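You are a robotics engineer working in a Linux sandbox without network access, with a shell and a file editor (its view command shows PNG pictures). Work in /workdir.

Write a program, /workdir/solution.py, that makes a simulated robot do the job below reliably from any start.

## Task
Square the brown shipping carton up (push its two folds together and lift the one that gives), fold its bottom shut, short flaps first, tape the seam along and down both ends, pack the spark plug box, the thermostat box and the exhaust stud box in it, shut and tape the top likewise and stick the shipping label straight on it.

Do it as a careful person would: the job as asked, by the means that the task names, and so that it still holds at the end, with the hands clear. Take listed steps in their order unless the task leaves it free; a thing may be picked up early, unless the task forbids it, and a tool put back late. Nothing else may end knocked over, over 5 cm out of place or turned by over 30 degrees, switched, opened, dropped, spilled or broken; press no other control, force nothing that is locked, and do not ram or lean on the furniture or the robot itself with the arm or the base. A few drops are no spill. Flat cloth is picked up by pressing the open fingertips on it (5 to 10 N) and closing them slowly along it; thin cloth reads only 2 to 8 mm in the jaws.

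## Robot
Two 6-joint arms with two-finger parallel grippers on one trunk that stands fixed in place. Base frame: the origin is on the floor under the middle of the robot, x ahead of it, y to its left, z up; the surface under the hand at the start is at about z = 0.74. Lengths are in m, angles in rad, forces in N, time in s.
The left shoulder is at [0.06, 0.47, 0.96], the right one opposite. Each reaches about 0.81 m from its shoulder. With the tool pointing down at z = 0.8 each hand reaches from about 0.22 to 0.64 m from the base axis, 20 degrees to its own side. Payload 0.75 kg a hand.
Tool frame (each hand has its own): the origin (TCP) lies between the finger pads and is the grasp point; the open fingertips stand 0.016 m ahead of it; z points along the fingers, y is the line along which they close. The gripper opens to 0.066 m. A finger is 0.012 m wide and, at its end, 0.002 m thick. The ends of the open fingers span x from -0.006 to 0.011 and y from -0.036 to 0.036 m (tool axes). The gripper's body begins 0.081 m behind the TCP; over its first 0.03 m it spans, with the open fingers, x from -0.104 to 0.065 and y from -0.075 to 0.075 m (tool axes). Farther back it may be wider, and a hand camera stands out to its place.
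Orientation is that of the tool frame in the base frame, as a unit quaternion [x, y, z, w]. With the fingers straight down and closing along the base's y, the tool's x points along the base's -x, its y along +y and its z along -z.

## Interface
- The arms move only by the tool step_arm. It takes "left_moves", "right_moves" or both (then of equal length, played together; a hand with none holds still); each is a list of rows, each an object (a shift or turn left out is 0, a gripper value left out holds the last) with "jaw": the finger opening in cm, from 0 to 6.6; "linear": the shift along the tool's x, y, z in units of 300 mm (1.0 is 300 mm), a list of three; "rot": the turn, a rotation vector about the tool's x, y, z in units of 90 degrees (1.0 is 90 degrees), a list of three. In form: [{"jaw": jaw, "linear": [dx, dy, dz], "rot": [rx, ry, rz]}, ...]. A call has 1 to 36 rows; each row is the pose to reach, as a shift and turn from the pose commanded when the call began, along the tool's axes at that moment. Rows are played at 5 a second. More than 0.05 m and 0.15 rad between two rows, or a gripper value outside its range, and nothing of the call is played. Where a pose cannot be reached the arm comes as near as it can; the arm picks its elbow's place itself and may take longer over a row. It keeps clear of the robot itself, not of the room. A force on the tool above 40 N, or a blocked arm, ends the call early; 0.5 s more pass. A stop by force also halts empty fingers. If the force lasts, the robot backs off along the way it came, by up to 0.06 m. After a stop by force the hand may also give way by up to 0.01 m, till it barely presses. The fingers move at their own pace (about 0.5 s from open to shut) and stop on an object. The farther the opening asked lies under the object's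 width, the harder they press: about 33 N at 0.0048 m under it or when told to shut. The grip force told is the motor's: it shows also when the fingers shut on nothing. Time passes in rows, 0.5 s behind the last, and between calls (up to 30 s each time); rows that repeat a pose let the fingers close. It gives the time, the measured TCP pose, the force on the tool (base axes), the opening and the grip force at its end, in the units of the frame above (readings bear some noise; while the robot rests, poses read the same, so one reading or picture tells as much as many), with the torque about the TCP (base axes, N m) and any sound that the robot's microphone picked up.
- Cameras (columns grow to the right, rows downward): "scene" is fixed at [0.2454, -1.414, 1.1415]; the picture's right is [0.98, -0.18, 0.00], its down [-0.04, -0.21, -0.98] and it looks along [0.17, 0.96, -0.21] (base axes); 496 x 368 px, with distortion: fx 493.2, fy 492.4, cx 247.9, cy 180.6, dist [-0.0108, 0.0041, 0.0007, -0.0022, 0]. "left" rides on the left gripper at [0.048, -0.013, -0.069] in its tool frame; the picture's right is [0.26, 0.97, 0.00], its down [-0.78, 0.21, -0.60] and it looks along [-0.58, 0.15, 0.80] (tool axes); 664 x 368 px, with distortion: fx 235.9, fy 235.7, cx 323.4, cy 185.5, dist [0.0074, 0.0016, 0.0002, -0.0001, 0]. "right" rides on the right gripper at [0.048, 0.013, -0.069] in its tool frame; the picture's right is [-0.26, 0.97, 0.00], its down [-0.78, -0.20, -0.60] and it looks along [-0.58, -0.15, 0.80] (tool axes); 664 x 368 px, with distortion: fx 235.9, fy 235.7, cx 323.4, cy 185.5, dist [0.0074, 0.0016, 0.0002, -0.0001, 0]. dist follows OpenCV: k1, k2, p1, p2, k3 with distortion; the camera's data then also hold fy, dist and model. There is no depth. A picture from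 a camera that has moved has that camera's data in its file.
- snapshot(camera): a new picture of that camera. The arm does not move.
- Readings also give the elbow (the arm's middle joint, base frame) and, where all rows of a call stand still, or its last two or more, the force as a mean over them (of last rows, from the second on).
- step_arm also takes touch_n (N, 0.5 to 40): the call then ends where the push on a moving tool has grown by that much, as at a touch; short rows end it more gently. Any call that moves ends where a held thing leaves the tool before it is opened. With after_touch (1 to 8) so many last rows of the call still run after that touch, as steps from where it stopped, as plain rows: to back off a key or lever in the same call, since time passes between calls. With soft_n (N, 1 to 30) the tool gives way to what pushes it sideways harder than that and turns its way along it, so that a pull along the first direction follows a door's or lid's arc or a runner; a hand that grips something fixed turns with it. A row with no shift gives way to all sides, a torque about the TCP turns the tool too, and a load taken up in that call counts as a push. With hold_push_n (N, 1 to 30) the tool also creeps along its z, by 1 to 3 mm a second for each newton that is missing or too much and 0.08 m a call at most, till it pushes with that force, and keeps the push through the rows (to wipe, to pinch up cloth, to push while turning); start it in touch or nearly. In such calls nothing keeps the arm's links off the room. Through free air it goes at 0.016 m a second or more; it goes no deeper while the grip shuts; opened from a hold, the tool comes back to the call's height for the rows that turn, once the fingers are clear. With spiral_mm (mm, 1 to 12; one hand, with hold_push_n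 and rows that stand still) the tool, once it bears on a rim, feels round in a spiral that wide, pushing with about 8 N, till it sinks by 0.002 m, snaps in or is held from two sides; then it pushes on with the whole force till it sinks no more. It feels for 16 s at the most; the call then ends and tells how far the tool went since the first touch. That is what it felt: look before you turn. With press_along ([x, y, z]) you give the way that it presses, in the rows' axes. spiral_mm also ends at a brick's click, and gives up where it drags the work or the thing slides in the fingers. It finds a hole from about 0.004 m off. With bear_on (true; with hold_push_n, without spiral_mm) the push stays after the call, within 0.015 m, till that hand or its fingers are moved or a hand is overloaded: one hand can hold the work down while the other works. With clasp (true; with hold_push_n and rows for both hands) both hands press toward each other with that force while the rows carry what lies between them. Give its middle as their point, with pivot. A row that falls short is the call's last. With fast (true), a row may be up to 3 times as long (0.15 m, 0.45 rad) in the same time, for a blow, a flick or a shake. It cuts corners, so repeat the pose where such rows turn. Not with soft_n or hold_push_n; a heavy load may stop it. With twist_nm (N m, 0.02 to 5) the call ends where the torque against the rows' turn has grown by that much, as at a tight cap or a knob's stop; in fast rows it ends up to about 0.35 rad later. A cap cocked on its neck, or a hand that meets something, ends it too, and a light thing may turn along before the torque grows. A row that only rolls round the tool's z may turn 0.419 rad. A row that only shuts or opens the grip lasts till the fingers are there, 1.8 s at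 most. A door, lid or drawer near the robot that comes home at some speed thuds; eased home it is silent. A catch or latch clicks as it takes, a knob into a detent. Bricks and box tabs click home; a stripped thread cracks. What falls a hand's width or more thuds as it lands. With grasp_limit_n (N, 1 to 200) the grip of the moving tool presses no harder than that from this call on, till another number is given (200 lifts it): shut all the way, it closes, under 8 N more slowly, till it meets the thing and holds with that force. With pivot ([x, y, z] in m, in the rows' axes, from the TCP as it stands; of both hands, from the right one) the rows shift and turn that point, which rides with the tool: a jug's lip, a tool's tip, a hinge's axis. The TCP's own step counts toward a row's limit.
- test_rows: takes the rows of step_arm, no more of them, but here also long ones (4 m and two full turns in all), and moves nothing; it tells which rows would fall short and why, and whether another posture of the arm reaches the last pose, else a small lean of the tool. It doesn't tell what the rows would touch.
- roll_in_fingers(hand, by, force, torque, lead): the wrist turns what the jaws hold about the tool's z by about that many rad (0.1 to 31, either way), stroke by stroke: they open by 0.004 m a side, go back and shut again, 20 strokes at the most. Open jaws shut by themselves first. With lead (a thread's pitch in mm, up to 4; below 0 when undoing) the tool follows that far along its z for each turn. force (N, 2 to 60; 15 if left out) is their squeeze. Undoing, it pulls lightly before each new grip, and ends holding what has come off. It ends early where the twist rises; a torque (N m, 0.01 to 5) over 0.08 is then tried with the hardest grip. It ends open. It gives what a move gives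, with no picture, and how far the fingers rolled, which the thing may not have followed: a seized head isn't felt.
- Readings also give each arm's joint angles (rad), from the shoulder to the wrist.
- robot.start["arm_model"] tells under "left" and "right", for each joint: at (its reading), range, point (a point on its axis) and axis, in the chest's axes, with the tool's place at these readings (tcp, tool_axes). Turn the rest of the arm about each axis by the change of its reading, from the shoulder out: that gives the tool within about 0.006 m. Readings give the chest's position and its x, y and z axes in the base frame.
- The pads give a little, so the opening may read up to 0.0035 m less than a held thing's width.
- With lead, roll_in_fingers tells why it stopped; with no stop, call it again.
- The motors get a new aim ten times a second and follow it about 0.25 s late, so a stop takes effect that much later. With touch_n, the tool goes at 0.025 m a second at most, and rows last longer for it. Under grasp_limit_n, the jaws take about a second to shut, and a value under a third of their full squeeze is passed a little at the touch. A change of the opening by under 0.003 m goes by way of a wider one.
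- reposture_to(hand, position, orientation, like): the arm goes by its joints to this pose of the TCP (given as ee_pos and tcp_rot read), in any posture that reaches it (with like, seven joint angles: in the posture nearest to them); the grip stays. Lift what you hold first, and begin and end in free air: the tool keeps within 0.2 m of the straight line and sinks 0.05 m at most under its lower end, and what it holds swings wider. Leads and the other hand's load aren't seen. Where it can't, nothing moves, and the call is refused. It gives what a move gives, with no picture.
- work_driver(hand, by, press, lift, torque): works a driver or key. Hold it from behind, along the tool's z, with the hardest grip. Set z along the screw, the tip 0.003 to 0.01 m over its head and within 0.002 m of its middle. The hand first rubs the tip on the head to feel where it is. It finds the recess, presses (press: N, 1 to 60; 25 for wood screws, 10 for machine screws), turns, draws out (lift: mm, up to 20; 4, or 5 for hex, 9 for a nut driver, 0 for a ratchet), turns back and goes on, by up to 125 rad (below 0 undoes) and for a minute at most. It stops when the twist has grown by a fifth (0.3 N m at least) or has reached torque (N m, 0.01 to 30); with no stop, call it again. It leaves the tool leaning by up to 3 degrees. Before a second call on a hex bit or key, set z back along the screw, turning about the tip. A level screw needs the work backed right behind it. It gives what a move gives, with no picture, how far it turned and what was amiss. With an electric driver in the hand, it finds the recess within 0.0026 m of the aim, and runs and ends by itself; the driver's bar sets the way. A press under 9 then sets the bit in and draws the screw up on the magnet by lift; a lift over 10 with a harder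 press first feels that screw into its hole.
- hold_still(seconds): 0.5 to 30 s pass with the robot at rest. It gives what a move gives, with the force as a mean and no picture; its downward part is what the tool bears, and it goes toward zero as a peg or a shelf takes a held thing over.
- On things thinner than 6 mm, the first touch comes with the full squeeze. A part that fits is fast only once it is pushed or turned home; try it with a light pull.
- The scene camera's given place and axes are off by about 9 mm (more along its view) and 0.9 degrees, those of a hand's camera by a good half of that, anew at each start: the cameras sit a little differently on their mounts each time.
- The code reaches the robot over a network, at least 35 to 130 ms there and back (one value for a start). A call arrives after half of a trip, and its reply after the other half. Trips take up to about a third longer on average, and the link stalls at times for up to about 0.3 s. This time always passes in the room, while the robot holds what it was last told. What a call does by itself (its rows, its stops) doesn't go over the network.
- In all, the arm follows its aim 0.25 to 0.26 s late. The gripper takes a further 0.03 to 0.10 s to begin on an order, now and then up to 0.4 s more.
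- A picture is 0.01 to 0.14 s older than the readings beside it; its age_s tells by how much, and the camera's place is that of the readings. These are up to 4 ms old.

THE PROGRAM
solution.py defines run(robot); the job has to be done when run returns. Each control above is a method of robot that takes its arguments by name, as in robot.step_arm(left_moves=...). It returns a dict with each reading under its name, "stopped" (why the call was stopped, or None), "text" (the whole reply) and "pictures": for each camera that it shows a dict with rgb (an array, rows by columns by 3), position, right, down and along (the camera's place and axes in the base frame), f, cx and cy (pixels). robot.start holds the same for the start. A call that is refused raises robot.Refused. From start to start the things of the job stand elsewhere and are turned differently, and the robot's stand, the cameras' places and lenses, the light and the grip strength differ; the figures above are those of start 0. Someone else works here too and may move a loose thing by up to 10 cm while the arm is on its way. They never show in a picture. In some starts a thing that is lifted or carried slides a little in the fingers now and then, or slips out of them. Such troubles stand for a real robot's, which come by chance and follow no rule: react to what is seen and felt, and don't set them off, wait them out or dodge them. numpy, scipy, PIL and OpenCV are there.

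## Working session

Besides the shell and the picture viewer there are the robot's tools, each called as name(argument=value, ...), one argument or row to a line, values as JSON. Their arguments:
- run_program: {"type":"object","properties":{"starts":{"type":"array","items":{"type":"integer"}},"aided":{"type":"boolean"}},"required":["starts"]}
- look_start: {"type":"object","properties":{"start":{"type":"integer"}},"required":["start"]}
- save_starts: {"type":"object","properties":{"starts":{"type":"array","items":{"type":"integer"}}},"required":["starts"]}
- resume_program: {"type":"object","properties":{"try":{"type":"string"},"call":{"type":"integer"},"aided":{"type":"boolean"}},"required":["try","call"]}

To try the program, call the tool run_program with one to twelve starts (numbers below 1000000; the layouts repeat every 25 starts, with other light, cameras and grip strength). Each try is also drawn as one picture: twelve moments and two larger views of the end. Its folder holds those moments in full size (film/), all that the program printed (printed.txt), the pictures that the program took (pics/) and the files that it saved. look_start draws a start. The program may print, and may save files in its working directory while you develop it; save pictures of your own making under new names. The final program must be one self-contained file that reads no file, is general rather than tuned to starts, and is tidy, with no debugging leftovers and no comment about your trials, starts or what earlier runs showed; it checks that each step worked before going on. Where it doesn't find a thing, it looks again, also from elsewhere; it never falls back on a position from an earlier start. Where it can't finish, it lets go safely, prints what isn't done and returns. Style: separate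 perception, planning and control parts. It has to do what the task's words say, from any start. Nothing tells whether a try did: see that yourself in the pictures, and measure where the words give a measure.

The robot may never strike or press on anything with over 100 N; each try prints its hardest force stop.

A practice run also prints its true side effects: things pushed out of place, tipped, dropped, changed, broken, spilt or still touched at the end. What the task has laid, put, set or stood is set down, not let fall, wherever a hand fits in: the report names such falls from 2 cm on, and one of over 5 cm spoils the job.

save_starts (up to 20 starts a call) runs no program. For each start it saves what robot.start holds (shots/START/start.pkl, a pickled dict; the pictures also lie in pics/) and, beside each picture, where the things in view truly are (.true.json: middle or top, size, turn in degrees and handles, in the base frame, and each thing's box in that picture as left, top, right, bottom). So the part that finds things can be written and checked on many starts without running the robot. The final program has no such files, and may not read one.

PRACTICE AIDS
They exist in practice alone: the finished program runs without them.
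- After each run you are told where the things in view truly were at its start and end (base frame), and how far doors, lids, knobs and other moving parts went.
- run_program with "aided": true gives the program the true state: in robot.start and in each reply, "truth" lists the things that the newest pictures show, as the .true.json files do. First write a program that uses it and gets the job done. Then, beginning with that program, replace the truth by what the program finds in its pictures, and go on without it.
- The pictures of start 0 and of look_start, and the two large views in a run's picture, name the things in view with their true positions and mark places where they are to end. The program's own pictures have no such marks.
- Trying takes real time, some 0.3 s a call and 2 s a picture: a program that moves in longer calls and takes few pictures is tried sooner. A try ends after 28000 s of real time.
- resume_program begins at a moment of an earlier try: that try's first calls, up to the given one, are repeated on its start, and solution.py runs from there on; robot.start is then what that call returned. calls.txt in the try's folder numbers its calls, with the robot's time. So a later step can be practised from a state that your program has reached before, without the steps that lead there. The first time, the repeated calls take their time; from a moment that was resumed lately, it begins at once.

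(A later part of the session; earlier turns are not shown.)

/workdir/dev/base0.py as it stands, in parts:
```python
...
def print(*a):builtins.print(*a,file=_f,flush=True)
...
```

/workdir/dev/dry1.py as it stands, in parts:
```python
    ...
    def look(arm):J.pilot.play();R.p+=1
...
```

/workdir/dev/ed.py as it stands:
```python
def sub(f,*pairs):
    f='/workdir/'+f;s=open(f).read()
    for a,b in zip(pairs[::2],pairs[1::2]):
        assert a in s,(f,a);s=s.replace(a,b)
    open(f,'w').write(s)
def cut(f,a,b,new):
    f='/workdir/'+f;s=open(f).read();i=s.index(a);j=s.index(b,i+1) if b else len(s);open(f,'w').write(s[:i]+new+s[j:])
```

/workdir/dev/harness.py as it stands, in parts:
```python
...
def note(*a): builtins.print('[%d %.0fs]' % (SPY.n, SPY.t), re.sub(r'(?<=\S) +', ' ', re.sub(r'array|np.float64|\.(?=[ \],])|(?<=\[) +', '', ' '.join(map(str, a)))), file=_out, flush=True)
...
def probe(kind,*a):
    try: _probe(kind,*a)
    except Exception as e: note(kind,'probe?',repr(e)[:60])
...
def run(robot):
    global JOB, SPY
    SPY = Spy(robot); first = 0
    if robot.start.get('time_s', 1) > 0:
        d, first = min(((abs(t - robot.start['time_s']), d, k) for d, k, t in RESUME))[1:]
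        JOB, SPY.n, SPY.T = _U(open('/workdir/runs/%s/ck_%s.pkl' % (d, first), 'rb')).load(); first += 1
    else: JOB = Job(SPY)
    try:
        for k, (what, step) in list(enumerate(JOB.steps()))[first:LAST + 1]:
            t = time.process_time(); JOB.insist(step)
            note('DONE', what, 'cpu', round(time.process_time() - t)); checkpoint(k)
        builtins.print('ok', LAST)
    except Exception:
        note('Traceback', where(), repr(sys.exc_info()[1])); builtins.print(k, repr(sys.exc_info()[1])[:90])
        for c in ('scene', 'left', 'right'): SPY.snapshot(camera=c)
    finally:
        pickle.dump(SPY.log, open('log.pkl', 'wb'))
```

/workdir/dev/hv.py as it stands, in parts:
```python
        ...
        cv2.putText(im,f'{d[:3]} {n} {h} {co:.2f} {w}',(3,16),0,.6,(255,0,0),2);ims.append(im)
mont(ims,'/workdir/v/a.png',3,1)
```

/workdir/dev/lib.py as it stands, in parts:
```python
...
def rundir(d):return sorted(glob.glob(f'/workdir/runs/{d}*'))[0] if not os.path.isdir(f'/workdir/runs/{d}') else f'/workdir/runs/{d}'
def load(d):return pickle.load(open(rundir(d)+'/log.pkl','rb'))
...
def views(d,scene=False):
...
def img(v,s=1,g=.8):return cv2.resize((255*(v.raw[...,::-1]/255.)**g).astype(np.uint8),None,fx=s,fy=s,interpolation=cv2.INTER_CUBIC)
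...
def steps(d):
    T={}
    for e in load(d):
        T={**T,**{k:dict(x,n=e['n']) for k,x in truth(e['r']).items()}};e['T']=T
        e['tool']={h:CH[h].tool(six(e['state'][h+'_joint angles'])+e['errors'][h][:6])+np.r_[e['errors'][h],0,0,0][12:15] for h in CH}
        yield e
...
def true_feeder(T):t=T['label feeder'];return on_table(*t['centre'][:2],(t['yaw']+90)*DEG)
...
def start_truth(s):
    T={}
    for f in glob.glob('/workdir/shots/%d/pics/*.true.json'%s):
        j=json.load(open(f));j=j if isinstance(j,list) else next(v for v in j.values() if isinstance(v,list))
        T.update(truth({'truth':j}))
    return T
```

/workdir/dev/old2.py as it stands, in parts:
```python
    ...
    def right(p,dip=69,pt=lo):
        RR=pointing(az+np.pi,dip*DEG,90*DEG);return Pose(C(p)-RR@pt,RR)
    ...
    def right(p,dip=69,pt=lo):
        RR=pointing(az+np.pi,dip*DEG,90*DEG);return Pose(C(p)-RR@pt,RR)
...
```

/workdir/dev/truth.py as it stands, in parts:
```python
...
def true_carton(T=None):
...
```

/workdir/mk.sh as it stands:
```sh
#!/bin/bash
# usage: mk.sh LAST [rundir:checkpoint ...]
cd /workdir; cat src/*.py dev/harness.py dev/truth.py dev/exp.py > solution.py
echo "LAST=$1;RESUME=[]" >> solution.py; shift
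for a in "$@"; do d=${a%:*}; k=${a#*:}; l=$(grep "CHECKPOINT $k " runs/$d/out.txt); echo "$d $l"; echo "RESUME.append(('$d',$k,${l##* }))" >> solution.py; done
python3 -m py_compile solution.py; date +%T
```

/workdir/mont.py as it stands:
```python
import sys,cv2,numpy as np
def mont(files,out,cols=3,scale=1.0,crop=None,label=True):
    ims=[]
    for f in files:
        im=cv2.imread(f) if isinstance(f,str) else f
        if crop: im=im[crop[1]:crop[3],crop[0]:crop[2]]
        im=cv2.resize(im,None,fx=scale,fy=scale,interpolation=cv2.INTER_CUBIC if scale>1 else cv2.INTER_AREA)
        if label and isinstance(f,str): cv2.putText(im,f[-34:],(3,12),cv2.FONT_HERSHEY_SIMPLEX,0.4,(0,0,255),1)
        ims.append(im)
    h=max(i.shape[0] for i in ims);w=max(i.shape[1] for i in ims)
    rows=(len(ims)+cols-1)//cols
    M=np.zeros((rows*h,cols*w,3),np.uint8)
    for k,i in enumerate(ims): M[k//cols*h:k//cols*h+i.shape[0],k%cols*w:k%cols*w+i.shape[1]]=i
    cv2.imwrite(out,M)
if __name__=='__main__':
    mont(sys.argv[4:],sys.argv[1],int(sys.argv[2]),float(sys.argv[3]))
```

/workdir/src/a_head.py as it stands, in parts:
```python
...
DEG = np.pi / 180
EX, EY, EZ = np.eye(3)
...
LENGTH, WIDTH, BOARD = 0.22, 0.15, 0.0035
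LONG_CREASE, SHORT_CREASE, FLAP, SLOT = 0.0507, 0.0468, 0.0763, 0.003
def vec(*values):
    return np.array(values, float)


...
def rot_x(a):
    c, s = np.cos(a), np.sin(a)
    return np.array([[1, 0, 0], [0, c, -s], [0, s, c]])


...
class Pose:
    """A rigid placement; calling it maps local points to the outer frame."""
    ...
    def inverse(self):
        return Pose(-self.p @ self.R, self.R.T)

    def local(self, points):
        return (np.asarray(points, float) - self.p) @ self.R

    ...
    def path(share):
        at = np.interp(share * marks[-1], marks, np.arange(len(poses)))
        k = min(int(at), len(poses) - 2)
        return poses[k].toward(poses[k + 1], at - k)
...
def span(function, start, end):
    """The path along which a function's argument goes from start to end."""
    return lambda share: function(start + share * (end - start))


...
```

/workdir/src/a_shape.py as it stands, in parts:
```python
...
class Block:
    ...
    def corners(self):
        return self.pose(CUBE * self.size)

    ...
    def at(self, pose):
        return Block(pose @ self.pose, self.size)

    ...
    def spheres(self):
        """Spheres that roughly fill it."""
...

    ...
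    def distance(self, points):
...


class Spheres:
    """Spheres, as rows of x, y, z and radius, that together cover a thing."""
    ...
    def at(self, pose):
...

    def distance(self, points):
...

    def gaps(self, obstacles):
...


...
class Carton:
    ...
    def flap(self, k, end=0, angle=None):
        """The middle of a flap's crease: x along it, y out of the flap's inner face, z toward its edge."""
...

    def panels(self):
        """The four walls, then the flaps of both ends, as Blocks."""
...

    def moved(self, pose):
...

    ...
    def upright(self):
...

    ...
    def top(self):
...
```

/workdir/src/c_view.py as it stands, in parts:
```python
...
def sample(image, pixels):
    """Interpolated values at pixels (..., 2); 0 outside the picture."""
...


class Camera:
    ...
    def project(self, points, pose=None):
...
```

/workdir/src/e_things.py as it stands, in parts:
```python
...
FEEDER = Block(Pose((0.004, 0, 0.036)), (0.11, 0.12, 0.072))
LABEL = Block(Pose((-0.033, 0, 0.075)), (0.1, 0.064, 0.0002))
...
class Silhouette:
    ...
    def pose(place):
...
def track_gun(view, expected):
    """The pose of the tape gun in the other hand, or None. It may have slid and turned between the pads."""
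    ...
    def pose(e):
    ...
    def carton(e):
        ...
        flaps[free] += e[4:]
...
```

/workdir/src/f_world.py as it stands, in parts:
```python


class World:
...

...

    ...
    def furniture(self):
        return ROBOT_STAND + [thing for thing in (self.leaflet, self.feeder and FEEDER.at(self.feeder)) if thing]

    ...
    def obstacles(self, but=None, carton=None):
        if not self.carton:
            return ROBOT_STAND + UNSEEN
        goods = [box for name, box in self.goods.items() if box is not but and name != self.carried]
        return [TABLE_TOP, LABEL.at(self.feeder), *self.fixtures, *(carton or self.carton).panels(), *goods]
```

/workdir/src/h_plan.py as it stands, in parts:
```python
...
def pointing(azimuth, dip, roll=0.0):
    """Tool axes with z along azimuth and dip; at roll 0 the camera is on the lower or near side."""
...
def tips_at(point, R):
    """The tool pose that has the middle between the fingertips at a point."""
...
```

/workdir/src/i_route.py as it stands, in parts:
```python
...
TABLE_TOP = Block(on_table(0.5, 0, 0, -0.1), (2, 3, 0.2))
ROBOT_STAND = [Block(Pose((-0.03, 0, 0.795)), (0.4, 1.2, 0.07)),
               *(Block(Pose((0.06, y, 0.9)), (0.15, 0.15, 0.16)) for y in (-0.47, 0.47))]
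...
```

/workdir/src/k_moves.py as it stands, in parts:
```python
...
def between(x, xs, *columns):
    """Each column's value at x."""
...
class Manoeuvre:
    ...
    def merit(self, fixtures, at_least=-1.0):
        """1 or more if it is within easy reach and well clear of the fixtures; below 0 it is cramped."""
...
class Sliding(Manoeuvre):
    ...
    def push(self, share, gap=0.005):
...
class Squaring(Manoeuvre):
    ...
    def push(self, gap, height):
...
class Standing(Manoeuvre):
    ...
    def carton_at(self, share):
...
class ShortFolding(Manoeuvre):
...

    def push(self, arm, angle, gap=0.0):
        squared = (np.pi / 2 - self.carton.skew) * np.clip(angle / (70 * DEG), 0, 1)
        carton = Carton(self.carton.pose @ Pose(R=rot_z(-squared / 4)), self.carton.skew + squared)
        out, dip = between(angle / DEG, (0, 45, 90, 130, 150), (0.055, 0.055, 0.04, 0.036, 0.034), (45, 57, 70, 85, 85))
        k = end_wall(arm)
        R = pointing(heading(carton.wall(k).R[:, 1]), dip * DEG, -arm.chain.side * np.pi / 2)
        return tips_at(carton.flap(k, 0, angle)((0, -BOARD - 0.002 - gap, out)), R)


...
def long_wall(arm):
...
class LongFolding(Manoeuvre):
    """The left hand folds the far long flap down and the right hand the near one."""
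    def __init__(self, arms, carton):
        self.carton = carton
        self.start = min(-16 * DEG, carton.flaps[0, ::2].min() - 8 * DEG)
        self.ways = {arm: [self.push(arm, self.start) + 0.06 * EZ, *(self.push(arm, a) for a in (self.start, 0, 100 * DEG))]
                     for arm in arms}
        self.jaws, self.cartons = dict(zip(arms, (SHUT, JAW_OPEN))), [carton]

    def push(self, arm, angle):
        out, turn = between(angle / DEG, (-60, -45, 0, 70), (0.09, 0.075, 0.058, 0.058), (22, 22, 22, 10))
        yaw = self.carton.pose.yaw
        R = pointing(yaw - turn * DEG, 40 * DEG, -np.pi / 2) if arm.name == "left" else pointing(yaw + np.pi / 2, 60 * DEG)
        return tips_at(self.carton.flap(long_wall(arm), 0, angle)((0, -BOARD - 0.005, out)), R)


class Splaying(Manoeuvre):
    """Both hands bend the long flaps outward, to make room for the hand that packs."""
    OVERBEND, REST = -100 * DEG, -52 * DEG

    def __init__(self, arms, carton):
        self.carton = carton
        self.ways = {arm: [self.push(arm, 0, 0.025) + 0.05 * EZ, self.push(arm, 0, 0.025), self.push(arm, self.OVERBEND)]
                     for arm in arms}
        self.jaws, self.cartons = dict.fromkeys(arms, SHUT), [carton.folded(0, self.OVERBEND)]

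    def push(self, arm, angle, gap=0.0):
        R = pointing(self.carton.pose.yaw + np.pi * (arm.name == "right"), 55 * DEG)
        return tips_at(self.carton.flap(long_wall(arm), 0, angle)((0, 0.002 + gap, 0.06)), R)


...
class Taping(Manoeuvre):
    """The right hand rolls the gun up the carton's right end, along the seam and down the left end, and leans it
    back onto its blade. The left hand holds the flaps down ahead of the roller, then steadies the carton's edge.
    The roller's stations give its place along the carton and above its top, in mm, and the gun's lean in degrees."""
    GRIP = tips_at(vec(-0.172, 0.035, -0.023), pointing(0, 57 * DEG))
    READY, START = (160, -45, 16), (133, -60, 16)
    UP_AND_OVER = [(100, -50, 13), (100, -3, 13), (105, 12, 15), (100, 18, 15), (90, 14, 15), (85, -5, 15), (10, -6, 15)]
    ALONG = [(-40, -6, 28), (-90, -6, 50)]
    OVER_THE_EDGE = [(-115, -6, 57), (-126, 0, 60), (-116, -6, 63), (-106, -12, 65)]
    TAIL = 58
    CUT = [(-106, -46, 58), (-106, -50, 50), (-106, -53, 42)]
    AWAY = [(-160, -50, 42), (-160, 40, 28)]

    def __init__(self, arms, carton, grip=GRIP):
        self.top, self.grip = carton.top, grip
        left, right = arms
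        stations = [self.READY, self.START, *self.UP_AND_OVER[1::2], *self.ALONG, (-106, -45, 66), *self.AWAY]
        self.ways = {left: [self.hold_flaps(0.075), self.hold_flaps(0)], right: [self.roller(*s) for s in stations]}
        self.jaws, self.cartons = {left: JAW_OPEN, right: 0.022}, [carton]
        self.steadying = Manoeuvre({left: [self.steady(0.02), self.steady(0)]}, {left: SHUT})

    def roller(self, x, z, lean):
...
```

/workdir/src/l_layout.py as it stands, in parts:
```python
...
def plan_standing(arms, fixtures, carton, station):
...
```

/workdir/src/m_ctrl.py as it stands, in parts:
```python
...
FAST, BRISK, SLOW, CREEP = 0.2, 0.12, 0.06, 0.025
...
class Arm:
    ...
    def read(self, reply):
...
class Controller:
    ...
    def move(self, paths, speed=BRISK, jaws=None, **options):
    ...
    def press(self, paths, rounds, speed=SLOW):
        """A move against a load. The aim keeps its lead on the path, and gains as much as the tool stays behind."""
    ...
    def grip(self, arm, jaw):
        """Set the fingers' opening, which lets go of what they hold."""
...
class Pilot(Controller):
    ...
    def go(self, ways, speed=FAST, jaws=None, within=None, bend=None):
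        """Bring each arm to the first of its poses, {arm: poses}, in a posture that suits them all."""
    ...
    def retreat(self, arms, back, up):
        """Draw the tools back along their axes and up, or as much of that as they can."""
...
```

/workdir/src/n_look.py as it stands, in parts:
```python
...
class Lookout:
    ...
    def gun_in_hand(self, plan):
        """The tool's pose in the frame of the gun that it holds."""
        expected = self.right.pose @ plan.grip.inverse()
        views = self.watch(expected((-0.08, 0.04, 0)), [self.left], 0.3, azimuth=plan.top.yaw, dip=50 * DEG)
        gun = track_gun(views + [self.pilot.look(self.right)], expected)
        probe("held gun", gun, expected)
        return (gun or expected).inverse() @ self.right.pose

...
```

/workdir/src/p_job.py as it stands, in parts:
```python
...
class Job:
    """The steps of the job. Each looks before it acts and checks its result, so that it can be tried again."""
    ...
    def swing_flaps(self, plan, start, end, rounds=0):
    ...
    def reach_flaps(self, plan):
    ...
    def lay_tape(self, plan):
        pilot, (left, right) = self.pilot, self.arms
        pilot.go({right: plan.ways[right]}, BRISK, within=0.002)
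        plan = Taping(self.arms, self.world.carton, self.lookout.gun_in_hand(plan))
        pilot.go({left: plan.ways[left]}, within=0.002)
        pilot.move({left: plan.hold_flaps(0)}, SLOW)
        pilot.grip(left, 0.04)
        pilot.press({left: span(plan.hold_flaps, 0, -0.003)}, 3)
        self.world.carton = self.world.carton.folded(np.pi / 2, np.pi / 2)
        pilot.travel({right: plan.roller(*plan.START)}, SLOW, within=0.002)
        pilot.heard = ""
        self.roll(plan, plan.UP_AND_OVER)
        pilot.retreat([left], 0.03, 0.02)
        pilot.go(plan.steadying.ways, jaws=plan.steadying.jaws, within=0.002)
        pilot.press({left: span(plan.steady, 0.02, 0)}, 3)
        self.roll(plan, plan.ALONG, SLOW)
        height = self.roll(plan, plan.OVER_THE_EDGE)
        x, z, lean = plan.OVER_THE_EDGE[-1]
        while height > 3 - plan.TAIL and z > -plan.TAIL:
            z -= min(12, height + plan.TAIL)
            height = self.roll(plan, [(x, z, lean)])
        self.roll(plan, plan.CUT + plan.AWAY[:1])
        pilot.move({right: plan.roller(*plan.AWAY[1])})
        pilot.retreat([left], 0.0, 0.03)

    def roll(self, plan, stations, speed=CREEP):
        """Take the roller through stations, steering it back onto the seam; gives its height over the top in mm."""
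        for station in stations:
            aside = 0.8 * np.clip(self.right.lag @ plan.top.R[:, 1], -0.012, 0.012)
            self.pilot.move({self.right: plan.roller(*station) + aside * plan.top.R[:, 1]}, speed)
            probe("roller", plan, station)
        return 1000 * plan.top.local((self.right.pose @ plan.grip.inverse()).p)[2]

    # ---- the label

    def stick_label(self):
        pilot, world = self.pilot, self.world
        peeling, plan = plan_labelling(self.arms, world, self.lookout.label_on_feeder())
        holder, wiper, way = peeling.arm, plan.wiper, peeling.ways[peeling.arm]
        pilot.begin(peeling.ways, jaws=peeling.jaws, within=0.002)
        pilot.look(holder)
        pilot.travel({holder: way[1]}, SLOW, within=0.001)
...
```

View /workdir/runs/047_start15/film.png

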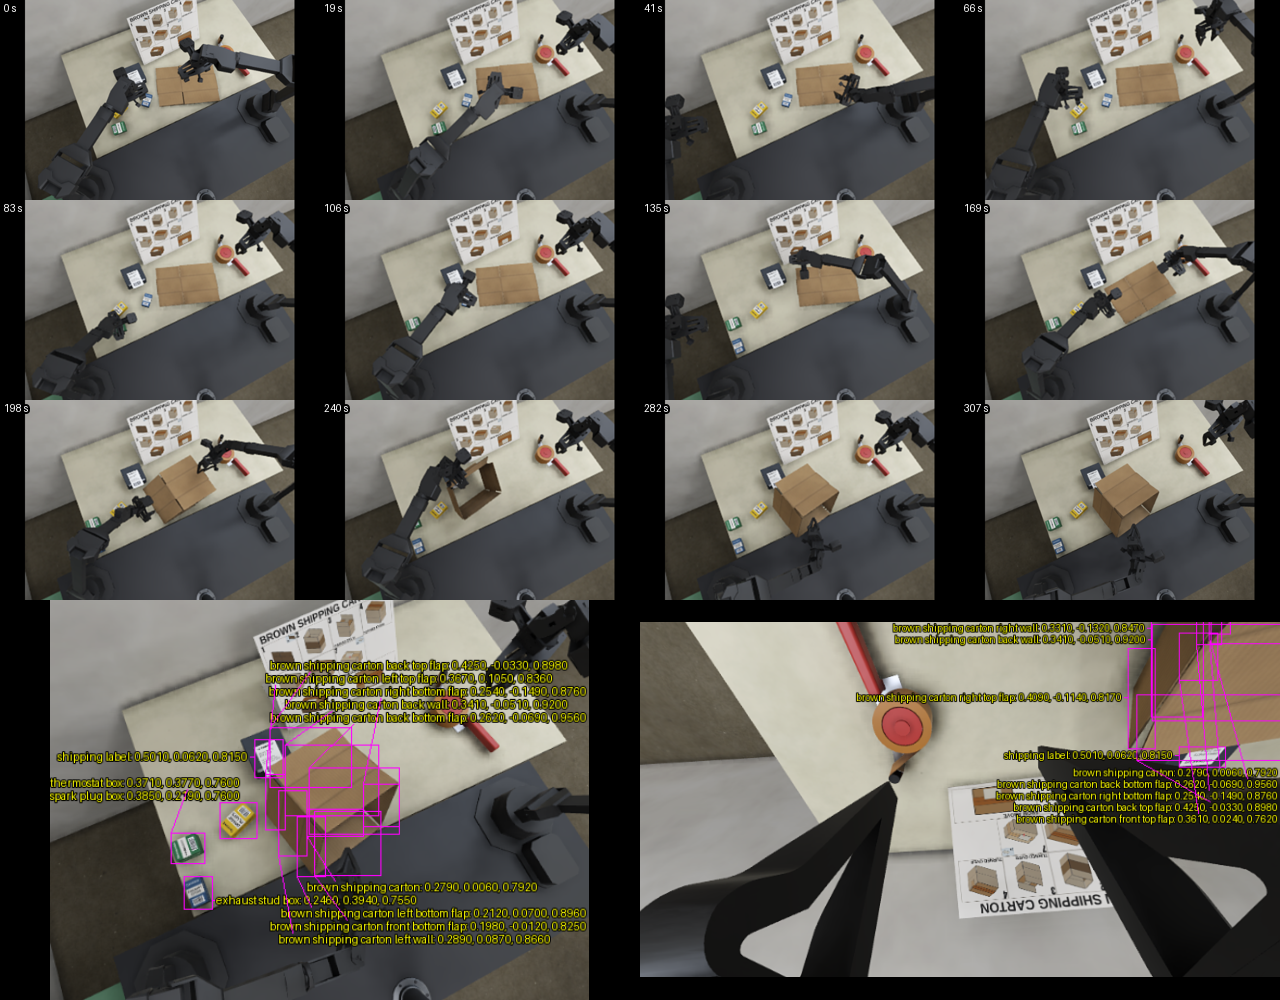

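```bash
cd /workdir; export OMP_NUM_THREADS=1; cat >> dev/lib.py <<'E'
class _U(pickle.Unpickler):
    def persistent_load(s,i):return None if i=='spy' else globals()[i[2:]]
def job_at(d,k):return _U(open(rundir(d)+'/ck_%d.pkl'%k,'rb')).load()[0]
E
cat > /tmp/s1.py <<'E'
exec(open('/workdir/dev/lib.py').read())
J=job_at('047_start15',1);W=J.world
for e in steps('047_start15'):
    if e['n'] in(126,127,128,129):
        K=true_carton(e['T']);F=true_feeder(e['T']);pts=np.vstack([p.pose(np.mgrid[-.5:.5:21j,-.5:.5:2j,-.5:.5:11j].reshape(3,-1).T*p.size) for p in K.panels()])
        print(e['n'],K.pose.p,np.arccos(K.pose.R[2,2])/DEG,'feeder',F.p,F.yaw/DEG,FEEDER.at(F).distance(pts).min(),LABEL.at(F).distance(pts).min(),'low',pts[:,2].min(),(K.flaps/DEG).round().ravel())
p=plan_standing(J.arms,W.fixtures,W.carton,J.folding_station);print(p.merit(W.fixtures),p.postures,W.table.corners[0],W.carton.pose.p)
for s in np.linspace(0,1,11):
    K=p.carton_at(s);S=Spheres(*(q.spheres.rows for q in K.panels()));print(round(s,1),S.gaps(W.fixtures+[LABEL.at(W.feeder)]))
for s in range(25):
    T=start_truth(s);f=true_feeder(T) if 'label feeder' in T else None;print(s,f and (f.p[:2],round(f.yaw/DEG)),end='; ')
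E
python3 /tmp/s1.py
```

```text
126 [ 0.3399 -0.125   0.8181] 83.89506044666871 feeder [0.534 0.061 0.74 ] 0.0 0.028837123267300126 0.0323809581782661 low 0.7353303749078457 [  0.  -0. -13.   0.   0.   0.   0.  -0.]
127 [0.381  0.0105 0.8842] 26.599073798813098 feeder [0.534 0.061 0.74 ] 0.0 0.0035166335444862043 0.0004740982359343505 low 0.7365642978216628 [  0.  -0. -22.   0.   0.   0. -17.  -0.]
128 [0.3881 0.0149 0.8797] 21.08422753061935 feeder [0.534 0.061 0.74 ] 0.0 0.004226304453665376 0.0011401534856726348 low 0.7337052465396499 [  0.  -0. -14.   0.   0.   0. -35.  -0.]
129 [0.3994 0.0164 0.8844] 26.17241490116016 feeder [0.534 0.061 0.74 ] 0.0 0.0037099173534843946 0.0007316327733423056 low 0.7363690248074535 [  0.  -0.  -7.  -1.   0.   0. -18.  -0.]
0.5420796490960752 {<__main__.Arm object at 0x7fc0d3d50830>: (np.float64(0.22337987597328057), 1)} [ 0.195 -0.83   0.74 ] [ 0.3475 -0.1299  0.8145]
0.0 [0.0406 0.1574 0.4175 0.1205 0.0206 0.2287 0.0377]
0.1 [0.0267 0.1791 0.3994 0.1307 0.0266 0.2487 0.0225]
0.2 [0.02   0.2027 0.3853 0.1436 0.0303 0.2668 0.0108]
0.3 [0.0359 0.219  0.3724 0.1511 0.0348 0.2835 0.0116]
0.4 [0.0647 0.2332 0.3593 0.1438 0.0406 0.2987 0.0119]
0.5 [0.0854 0.2494 0.3463 0.1378 0.0404 0.3124 0.02  ]
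0.6 [0.0954 0.2676 0.3334 0.1319 0.0293 0.3242 0.0141]
0.7 [0.0985 0.2878 0.3209 0.1274 0.0124 0.335  0.0051]
0.8 [0.0964 0.3102 0.3094 0.1245 0.0117 0.3457 0.0079]
0.9 [0.092  0.3345 0.2991 0.1245 0.0256 0.3566 0.014 ]
1.0 [0.0835 0.3583 0.2879 0.1324 0.0364 0.3685 0.0181]
0 (array([0.611, 0.014]), 27); 1 (array([0.566, 0.13 ]), 0); 2 (array([0.657, 0.099]), 24); 3 None; 4 (array([0.566, 0.13 ]), 0); 5 None; 6 (array([ 0.577, -0.036]), 20); 7 (array([0.562, 0.141]), 1); 8 None; 9 None; 10 (array([0.622, 0.003]), -2); 11 None; 12 (array([0.585, 0.159]), 1); 13 None; 14 None; 15 (array([0.534, 0.061]), 0); 16 (array([0.566, 0.13 ]), 0); 17 (array([0.624, 0.22 ]), -3); 18 None; 19 None; 20 (array([0.566, 0.13 ]), 0); 21 (array([0.554, 0.05 ]), -25); 22 (array([0.635, 0.114]), -20); 23 (array([0.499, 0.331]), 22); 24 None; 
```

```bash
cd /workdir; export OMP_NUM_THREADS=1; python3 - <<'E'
import sys;sys.path.insert(0,'dev')
from ed import *
sub('src/f_world.py','''        return ROBOT_STAND + [thing for thing in (self.leaflet, self.feeder and FEEDER.at(self.feeder)) if thing]''',
'''        return ROBOT_STAND + [FEEDER.at(self.feeder), LABEL.at(self.feeder)] + ([self.leaflet] if self.leaflet else [])''',
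'[TABLE_TOP, LABEL.at(self.feeder), *self.fixtures','[TABLE_TOP, *self.fixtures')
sub('src/n_look.py','''        gun = track_gun(views + [self.pilot.look(self.right)], expected)''','''        gun = track_gun(views[0], expected)''')
sub('src/k_moves.py','''    UP_AND_OVER = [(100, -50, 13), (100, -3, 13), (105, 12, 15), (100, 18, 15), (90, 14, 15), (85, -5, 15), (10, -6, 15)]
''','''    UP, ON_THE_WALL = [(103, -52, 13), (103, -3, 13)], 124
    ONTO_THE_TOP = [(109, 14, 15), (102, 21, 15), (88, 16, 15), (83, -5, 15), (10, -6, 15)]
''','[(-115, -6, 57), (-126, 0, 60), (-116, -6, 63), (-106, -12, 65)]','[(-115, -6, 57), (-131, 2, 60), (-120, -6, 63), (-106, -12, 65)]',
'*self.UP_AND_OVER[1::2]','*self.ONTO_THE_TOP[::2]')
cut('src/p_job.py','        self.roll(plan, plan.UP_AND_OVER)','    # ---- the label','''        x, _ = self.roll(plan, plan.UP)
        plan = self.follow_carton(plan, x - plan.ON_THE_WALL)
        self.roll(plan, plan.ONTO_THE_TOP)
        pilot.retreat([left], 0.03, 0.02)
        pilot.go(plan.steadying.ways, jaws=plan.steadying.jaws, within=0.002)
        pilot.press({left: span(plan.steady, 0.02, 0)}, 3)
        self.roll(plan, plan.ALONG, SLOW)
        for _ in range(3):
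            reached, height = self.roll(plan, plan.OVER_THE_EDGE)
            x, z, lean = plan.OVER_THE_EDGE[-1]
            if reached < x - 8:
                break
            plan = self.follow_carton(plan, -12)
        while height > 3 - plan.TAIL and z > -plan.TAIL:
            z -= min(12, height + plan.TAIL)
            _, height = self.roll(plan, [(x, z, lean)])
        self.roll(plan, plan.CUT + plan.AWAY[:1])
        pilot.move({right: plan.roller(*plan.AWAY[1])})
        pilot.retreat([left], 0.0, 0.03)

    def follow_carton(self, plan, shift):
        """The plan for a carton that the roller has pushed along by so many mm."""
        self.world.carton = carton = self.world.carton.moved(self.world.carton.pose @ Pose(shift / 1000 * EX))
        return Taping(self.arms, carton, plan.grip)

    def roll(self, plan, stations, speed=CREEP):
        """Take the roller through stations, steering it back onto the seam; gives where it has got to, in mm."""
        for station in stations:
            aside = 0.8 * np.clip(self.right.lag @ plan.top.R[:, 1], -0.012, 0.012)
            self.pilot.move({self.right: plan.roller(*station) + aside * plan.top.R[:, 1]}, speed)
            probe("roller", plan, station)
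        return 1000 * plan.top.local((self.right.pose @ plan.grip.inverse()).p)[::2]

''')
sub('dev/harness.py',"note('DONE', what, 'cpu', round(time.process_time() - t))","note('DONE', what, 'cpu', round(time.process_time() - t), time.strftime('%T'))")
E
cat > dev/exp.py <<'E'
def _exp(self):
    plan = LongFolding(self.arms, self.world.carton)
    self.reach_flaps(plan)
    for a, b in pairwise((plan.start, 0, 10*DEG, 20*DEG, 30*DEG, 38*DEG)):
        self.swing_flaps(plan, a, b)
    for _ in range(4):
        SPY.hold_still(seconds=2); probe('state', 'held')
    for a, b in pairwise(vec(38, 46, 20, -20)*DEG):
        self.swing_flaps(plan, a, b)
        SPY.hold_still(seconds=2); probe('state', 'held')
Job.fold_long_flaps = _exp
E
./mk.sh 12 047_start19:11
```

```text
047_start19 [386 667s] CHECKPOINT 11 667.0
02:12:15
```

resume_program(
  try="047_start19",
  call=386,
  aided=true,
)

```text
start 19: the program ran to its end; ended at 701 s after 20 calls; force stops 0; side effects: none; picture: runs/048_start19/film.png
truly, at the start (base frame, m): brown shipping carton middle [0.379, -0.134, 0.742], turned -104.0 degrees; spark plug box middle [0.556, -0.027, 0.76], turned 11.0 degrees; brown shipping carton inside top [0.335, -0.123, 0.818], turned -104.0 degrees; thermostat box middle [0.326, 0.219, 0.76], turned -18.0 degrees; exhaust stud box middle [0.3, 0.05, 0.755], turned -148.0 degrees; shipping label middle [0.546, 0.151, 0.815], turned -79.0 degrees; brown shipping carton left bottom flap middle [0.305, -0.079, 0.748], turned to 0.0 degrees (shut 90.0, open 0.0); brown shipping carton front bottom flap middle [0.292, -0.112, 0.742], turned to 0.0 degrees (shut 90.0, open 0.0); brown shipping carton left wall middle [0.387, -0.1, 0.748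], turned to 2.0 degrees (shut 90.0, open 0.0); brown shipping carton back bottom flap middle [0.256, -0.258, 0.751], turned to 0.0 degrees (shut 90.0, open 0.0); brown shipping carton back wall middle [0.342, -0.279, 0.751], turned to 178.0 degrees (shut 90.0, open 0.0); brown shipping carton right bottom flap middle [0.251, -0.293, 0.744], turned to -0.0 degrees (shut 90.0, open 0.0); brown shipping carton left top flap middle [0.47, -0.121, 0.748], turned to 0.0 degrees (shut 90.0, open 0.0); brown shipping carton front top flap middle [0.465, -0.156, 0.742], turned to 0.0 degrees (shut 90.0, open 0.0); brown shipping carton right wall middle [0.333, -0.314, 0.744], turned to 2.0 degrees (shut 90.0, open 0.0); brown shipping carton back top flap middle [0.428, -0.301, 0.751], turned to 0.0 degrees (shut 90.0, open 0.0)
truly, at the end (base frame, m): brown shipping carton middle [0.45, 0.048, 0.792], turned -60.0 degrees; shipping label middle [0.546, 0.151, 0.815], turned -79.0 degrees; brown shipping carton front top flap middle [0.446, 0.046, 0.881], turned to 6.1 degrees (shut 90.0, open 0.0); brown shipping carton back top flap middle [0.32, -0.026, 0.881], turned to 6.1 degrees (shut 90.0, open 0.0); brown shipping carton back wall middle [0.316, -0.028, 0.792], turned to 90.1 degrees (shut 90.0, open 0.0); brown shipping carton right top flap middle [0.419, -0.054, 0.844], turned to 82.9 degrees (shut 90.0, open 0.0); brown shipping carton right wall middle [0.438, -0.087, 0.792], turned to 89.9 degrees (shut 90.0, open 0.0); brown shipping carton back bottom flap middle [0.349, -0.009, 0.742], turned to 90.0 degrees (shut 90.0, open 0.0); label feeder middle [0.579, 0.157, 0.777], turned -79.0 degrees; brown shipping carton right bottom flap middle [0.419,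 -0.054, 0.745], turned to 89.7 degrees (shut 90.0, open 0.0); leaflet middle [0.702, -0.314, 0.873], turned -90.0 degrees
truly, parts that move: brown shipping carton left bottom flap turns from 90 (shut) to 0 (open) degrees: 0 at the start, 0 to 150.3 on the way, 89.7 at the end; brown shipping carton front bottom flap turns from 90 (shut) to 0 (open) degrees: 0 at the start, -1.5 to 90.3 on the way, 90 at the end; brown shipping carton left wall turns from 90 (shut) to 0 (open) degrees: 2 at the start, 2 to 131.2 on the way, 89.9 at the end; brown shipping carton back bottom flap turns from 90 (shut) to 0 (open) degrees: 0 at the start, -7.1 to 90.3 on the way, 90 at the end; brown shipping carton back wall turns from 90 (shut) to 0 (open) degrees: 178 at the start, 48.8 to 178 on the way, 90.1 at the end; brown shipping carton right bottom flap turns from 90 (shut) to 0 (open) degrees: -0 at the start, -0 to 150.9 on the way, 89.7 at the end; brown shipping carton left top flap turns from 90 (shut) to 0 (open) degrees: 0 at the start, 0 to 150.2 on the way, 81.9 at the end; brown shipping carton front top flap turns from 90 (shut) to 0 (open) degrees: 0 at the start, -100.6 to 42.5 on the way, 6.1 at the end
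ok 12
```

```bash
cd /workdir; cat $(ls -d runs/* | tail -1)/out.txt | cut -c1-170
```

```text
[388 670s] confirm [(0.02)]
[392 676s] swing 0 (398,13,792 -66) t0 sk91 fl -26,83,15,82 l lag -5,-4,-2 F 19,-8,-4 r lag 3,-2,-10 F -11,-16,11
[393 676s] swing 10 (398,12,792 -66) t0 sk91 fl -16,83,17,82 l lag -12,-9,-5 F 19,-5,-2 r lag 1,-3,-15 F -9,-16,13
[394 677s] swing 20 (398,12,792 -66) t0 sk90 fl -7,83,24,83 l lag -12,-8,-7 F 18,-5,0 r lag 1,-3,-19 F -9,-12,16
[395 678s] swing 30 (396,10,797 -66) t4 sk90 fl 10,83,26,83 l lag -14,-8,-11 F 17,-5,0 r lag -2,-4,-21 F -6,-9,14
[396 679s] swing 38 (392,8,802 -66) t8 sk90 fl 27,84,27,84 l lag -15,-8,-10 F 19,-4,1 r lag -3,-5,-22 F -7,-11,15
[397 682s] held (383,10,792 -60) t0 sk90 fl 29,85,36,86 l lag -15,-8,-10 F 19,-4,1 r lag -3,-5,-22 F -7,-11,15
[398 684s] held (383,10,792 -60) t0 sk90 fl 29,85,36,86 l lag -15,-8,-10 F 19,-4,1 r lag -3,-5,-22 F -7,-11,15
[399 687s] held (383,10,792 -60) t0 sk90 fl 31,85,36,86 l lag -15,-8,-10 F 19,-4,1 r lag -3,-5,-22 F -7,-11,15
[400 689s] held (383,10,792 -60) t0 sk90 fl 31,85,36,86 l lag -15,-8,-10 F 19,-4,1 r lag -3,-5,-22 F -7,-11,15
[401 690s] swing 46 (383,10,792 -60) t0 sk90 fl 36,86,42,86 l lag -5,-1,-8 F 12,-6,-2 r lag 1,-1,-3 F -8,-13,4
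[402 693s] held (383,10,792 -60) t0 sk90 fl 37,86,42,86 l lag -5,-1,-8 F 12,-6,-2 r lag 1,-1,-3 F -8,-13,4
[403 694s] swing 20 (383,10,792 -60) t0 sk90 fl 15,84,26,84 l lag -1,0,-4 F -13,8,2 r lag 0,-1,0 F 7,16,-2
[404 697s] held (383,10,792 -60) t0 sk90 fl 15,83,25,84 l lag -1,0,-4 F -13,8,2 r lag 0,-1,0 F 7,16,-2
[405 698s] swing -20 (383,10,792 -60) t0 sk90 fl 6,83,6,82 l lag 2,2,-2 F -14,8,1 r lag -1,0,2 F 6,16,-3
[406 701s] held (383,10,792 -60) t0 sk90 fl 6,83,6,82 l lag 2,2,-2 F -14,8,1 r lag -1,0,2 F 6,16,-3
[406 701s] DONE fold the long flaps of the top cpu 0 02:27:08
[406 701s] CHECKPOINT 12 701.1
```

```bash
cd /workdir; export OMP_NUM_THREADS=1; : > dev/exp.py; python3 - <<'E'
import sys;sys.path.insert(0,'dev')
from ed import *
cut('src/k_moves.py','        out, turn = between(angle / DEG, (-60','class Splaying','''        """Where the flap leans outward, the fingertips keep below its edge and the fingers' sides push."""
        yaw, turn = self.carton.pose.yaw, np.interp(angle / DEG, (0, 70), (22, 10)) * DEG
        R = pointing(yaw - turn, 40 * DEG, -np.pi / 2) if arm.name == "left" else pointing(yaw + np.pi / 2, 60 * DEG)
        edge = self.carton.flap(long_wall(arm), 0, angle) @ Pose(FLAP * EZ, rot_x(min(0, angle)))
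        return tips_at(edge((0, -BOARD - 0.005, -0.02 + 0.004 * min(0, angle))), R)


''')
sub('src/k_moves.py','''        self.start = min(-16 * DEG, carton.flaps[0, ::2].min() - 8 * DEG)
        self.ways = {arm: [self.push(arm, self.start) + 0.06 * EZ, *(self.push(arm, a) for a in (self.start, 0, 100 * DEG))]
                     for arm in arms}''','''        self.start = min(-1 * DEG, carton.flaps[0, ::2].min())
        self.ways = {arm: [self.push(arm, self.start, 0.016) + 0.06 * EZ, self.push(arm, self.start, 0.016), self.push(arm, 0),
                           self.push(arm, 100 * DEG)] for arm in arms}''','''    def push(self, arm, angle):
        """Where''','''    def push(self, arm, angle, gap=0.0):
        """Where''','-BOARD - 0.005, -0.02','-BOARD - 0.005 - gap, -0.02')
E
cat > /tmp/g2.py <<'E'
exec(open('/workdir/dev/lib.py').read())
V=views('047_start2');print([(v.n,v.chain.name[0]) for v in V if 170<v.n<245 or v.n>440])
pick=[v for v in V if 172<v.n<180 or 238<v.n<241 or 446<v.n<482]
ims=[cv2.putText(img(v,.7),str(v.n),(5,20),0,.7,(0,0,255),2) for v in pick];ims+=[ims[0]*0]*(-len(ims)%3)
cv2.imwrite('/workdir/v/a.png',np.vstack([np.hstack(ims[i:i+3]) for i in range(0,len(ims),3)]))
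E
python3 /tmp/g2.py
```

```text
[(171, 'r'), (173, 'r'), (186, 'l'), (187, 'r'), (236, 'l'), (237, 'r'), (239, 'l'), (240, 'r'), (243, 'l'), (444, 'l'), (445, 'r'), (447, 'l'), (448, 'r'), (451, 'l'), (453, 'l'), (457, 'l'), (464, 'l'), (470, 'l'), (471, 'r'), (481, 'r')]
```

View /workdir/v/a.png

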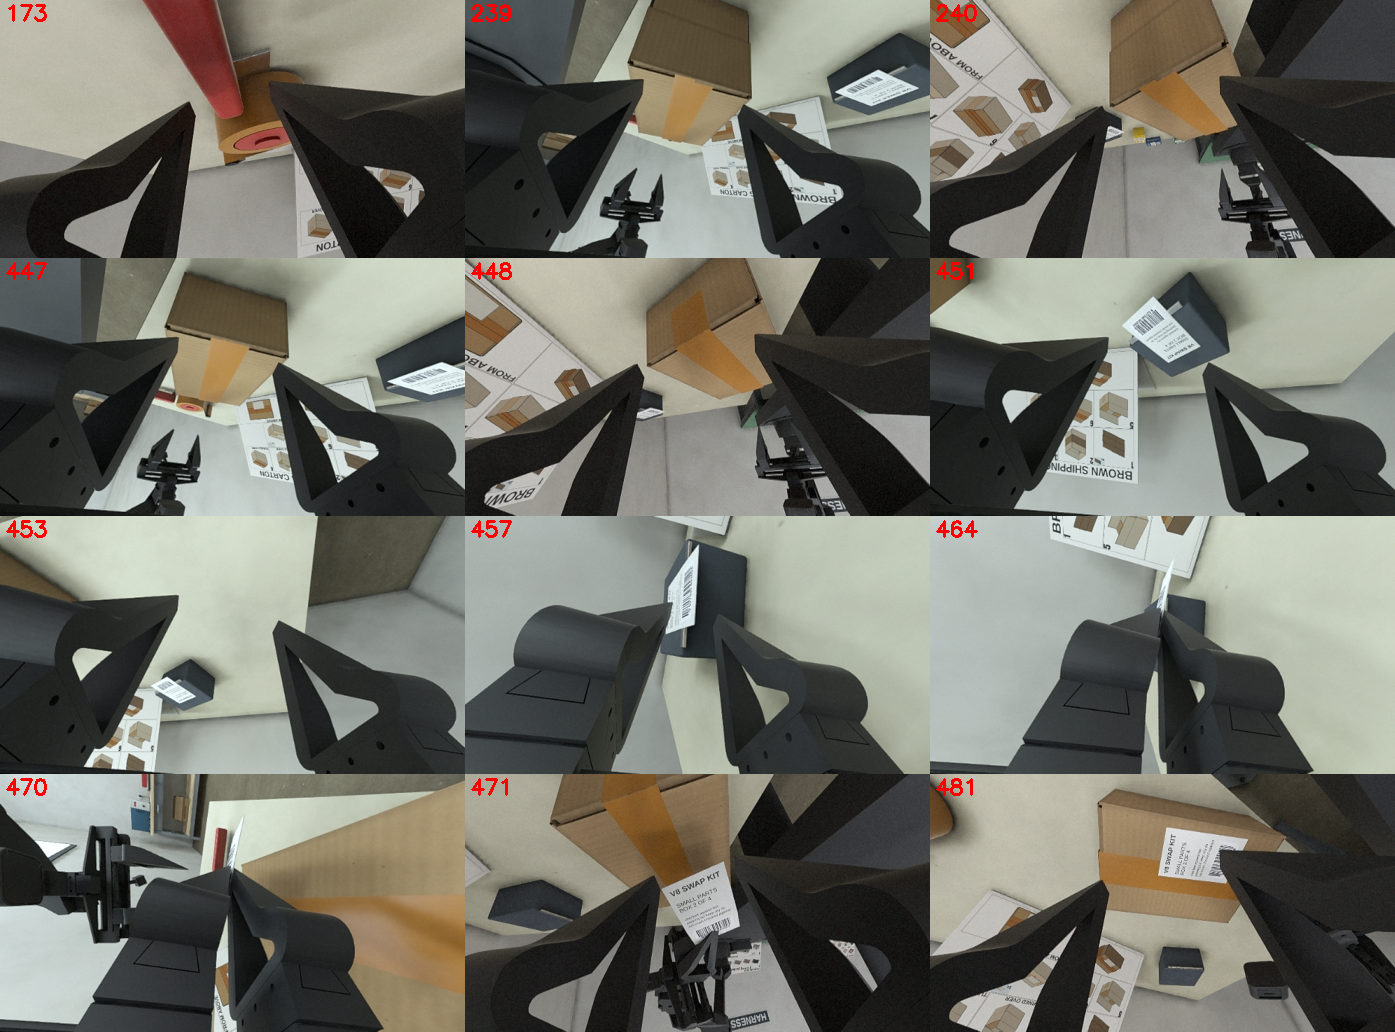

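```bash
cd /workdir; export OMP_NUM_THREADS=1; cat > /tmp/g2.py <<'E'
exec(open('/workdir/dev/lib.py').read())
V={v.n:v for v in views('047_start2')}
ys=np.arange(-.055,.056,.01)
for n,x in((240,1),(448,1),(239,-1),(447,-1)):
    v=V[n];K=upright(true_carton(v.T))
    for P in([(x*.1135,y,-.025) for y in ys],[(x*.05,y,0) for y in ys]):
        px=v.project(K.top(P));c=sample(v.chroma,px);print(n,((c[:,0]-c[:,1])*100).round().astype(int),sample(v.rgb,px)[:,0].round().astype(int))
v=[v for v in views('047_start19') if v.n==221][0]
w=V[186];u=V[396]
cv2.imwrite('/workdir/v/a.png',np.hstack([img(x,2.2)[:560,760:][::-1,::-1] for x in (v,u)]))
E
python3 /tmp/g2.py; ls v | head -30
```

```text
240 [52 50 51 50 52 51 53 56 53 51 49 49] [91 92 94 95 91 89 87 84 89 93 97 96]
240 [  5  40  40  42 115 113 110 107  68  43  42  43] [ 30 137 137 140 143 145 145 143 128 123 122 125]
448 [ 54  52  51  51 116 109 101 100  97  53  49  51] [91 89 88 89 98 94 97 97 99 93 95 97]
448 [  5  42  41  43 114 113 113 109  78  41  42  40] [ 29 130 133 134 144 142 138 134 129 127 127 134]
239 [51 49 52 52 52 52 51 52 53 53 53 52] [72 72 69 69 70 69 67 68 67 65 63 63]
239 [36 37 37 41 86 88 88 92 48 38 38 37] [152 150 150 151 159 159 159 160 150 148 148 148]
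447 [51 49 51 52 53 52 53 53 53 54 52 51] [68 71 72 70 72 74 72 72 71 72 73 76]
447 [37 37 38 41 89 91 91 94 52 35 36 36] [158 157 158 160 169 170 170 170 169 167 164 163]
a.png
b.png
c.png
cal.pkl
d.png
e.png
```

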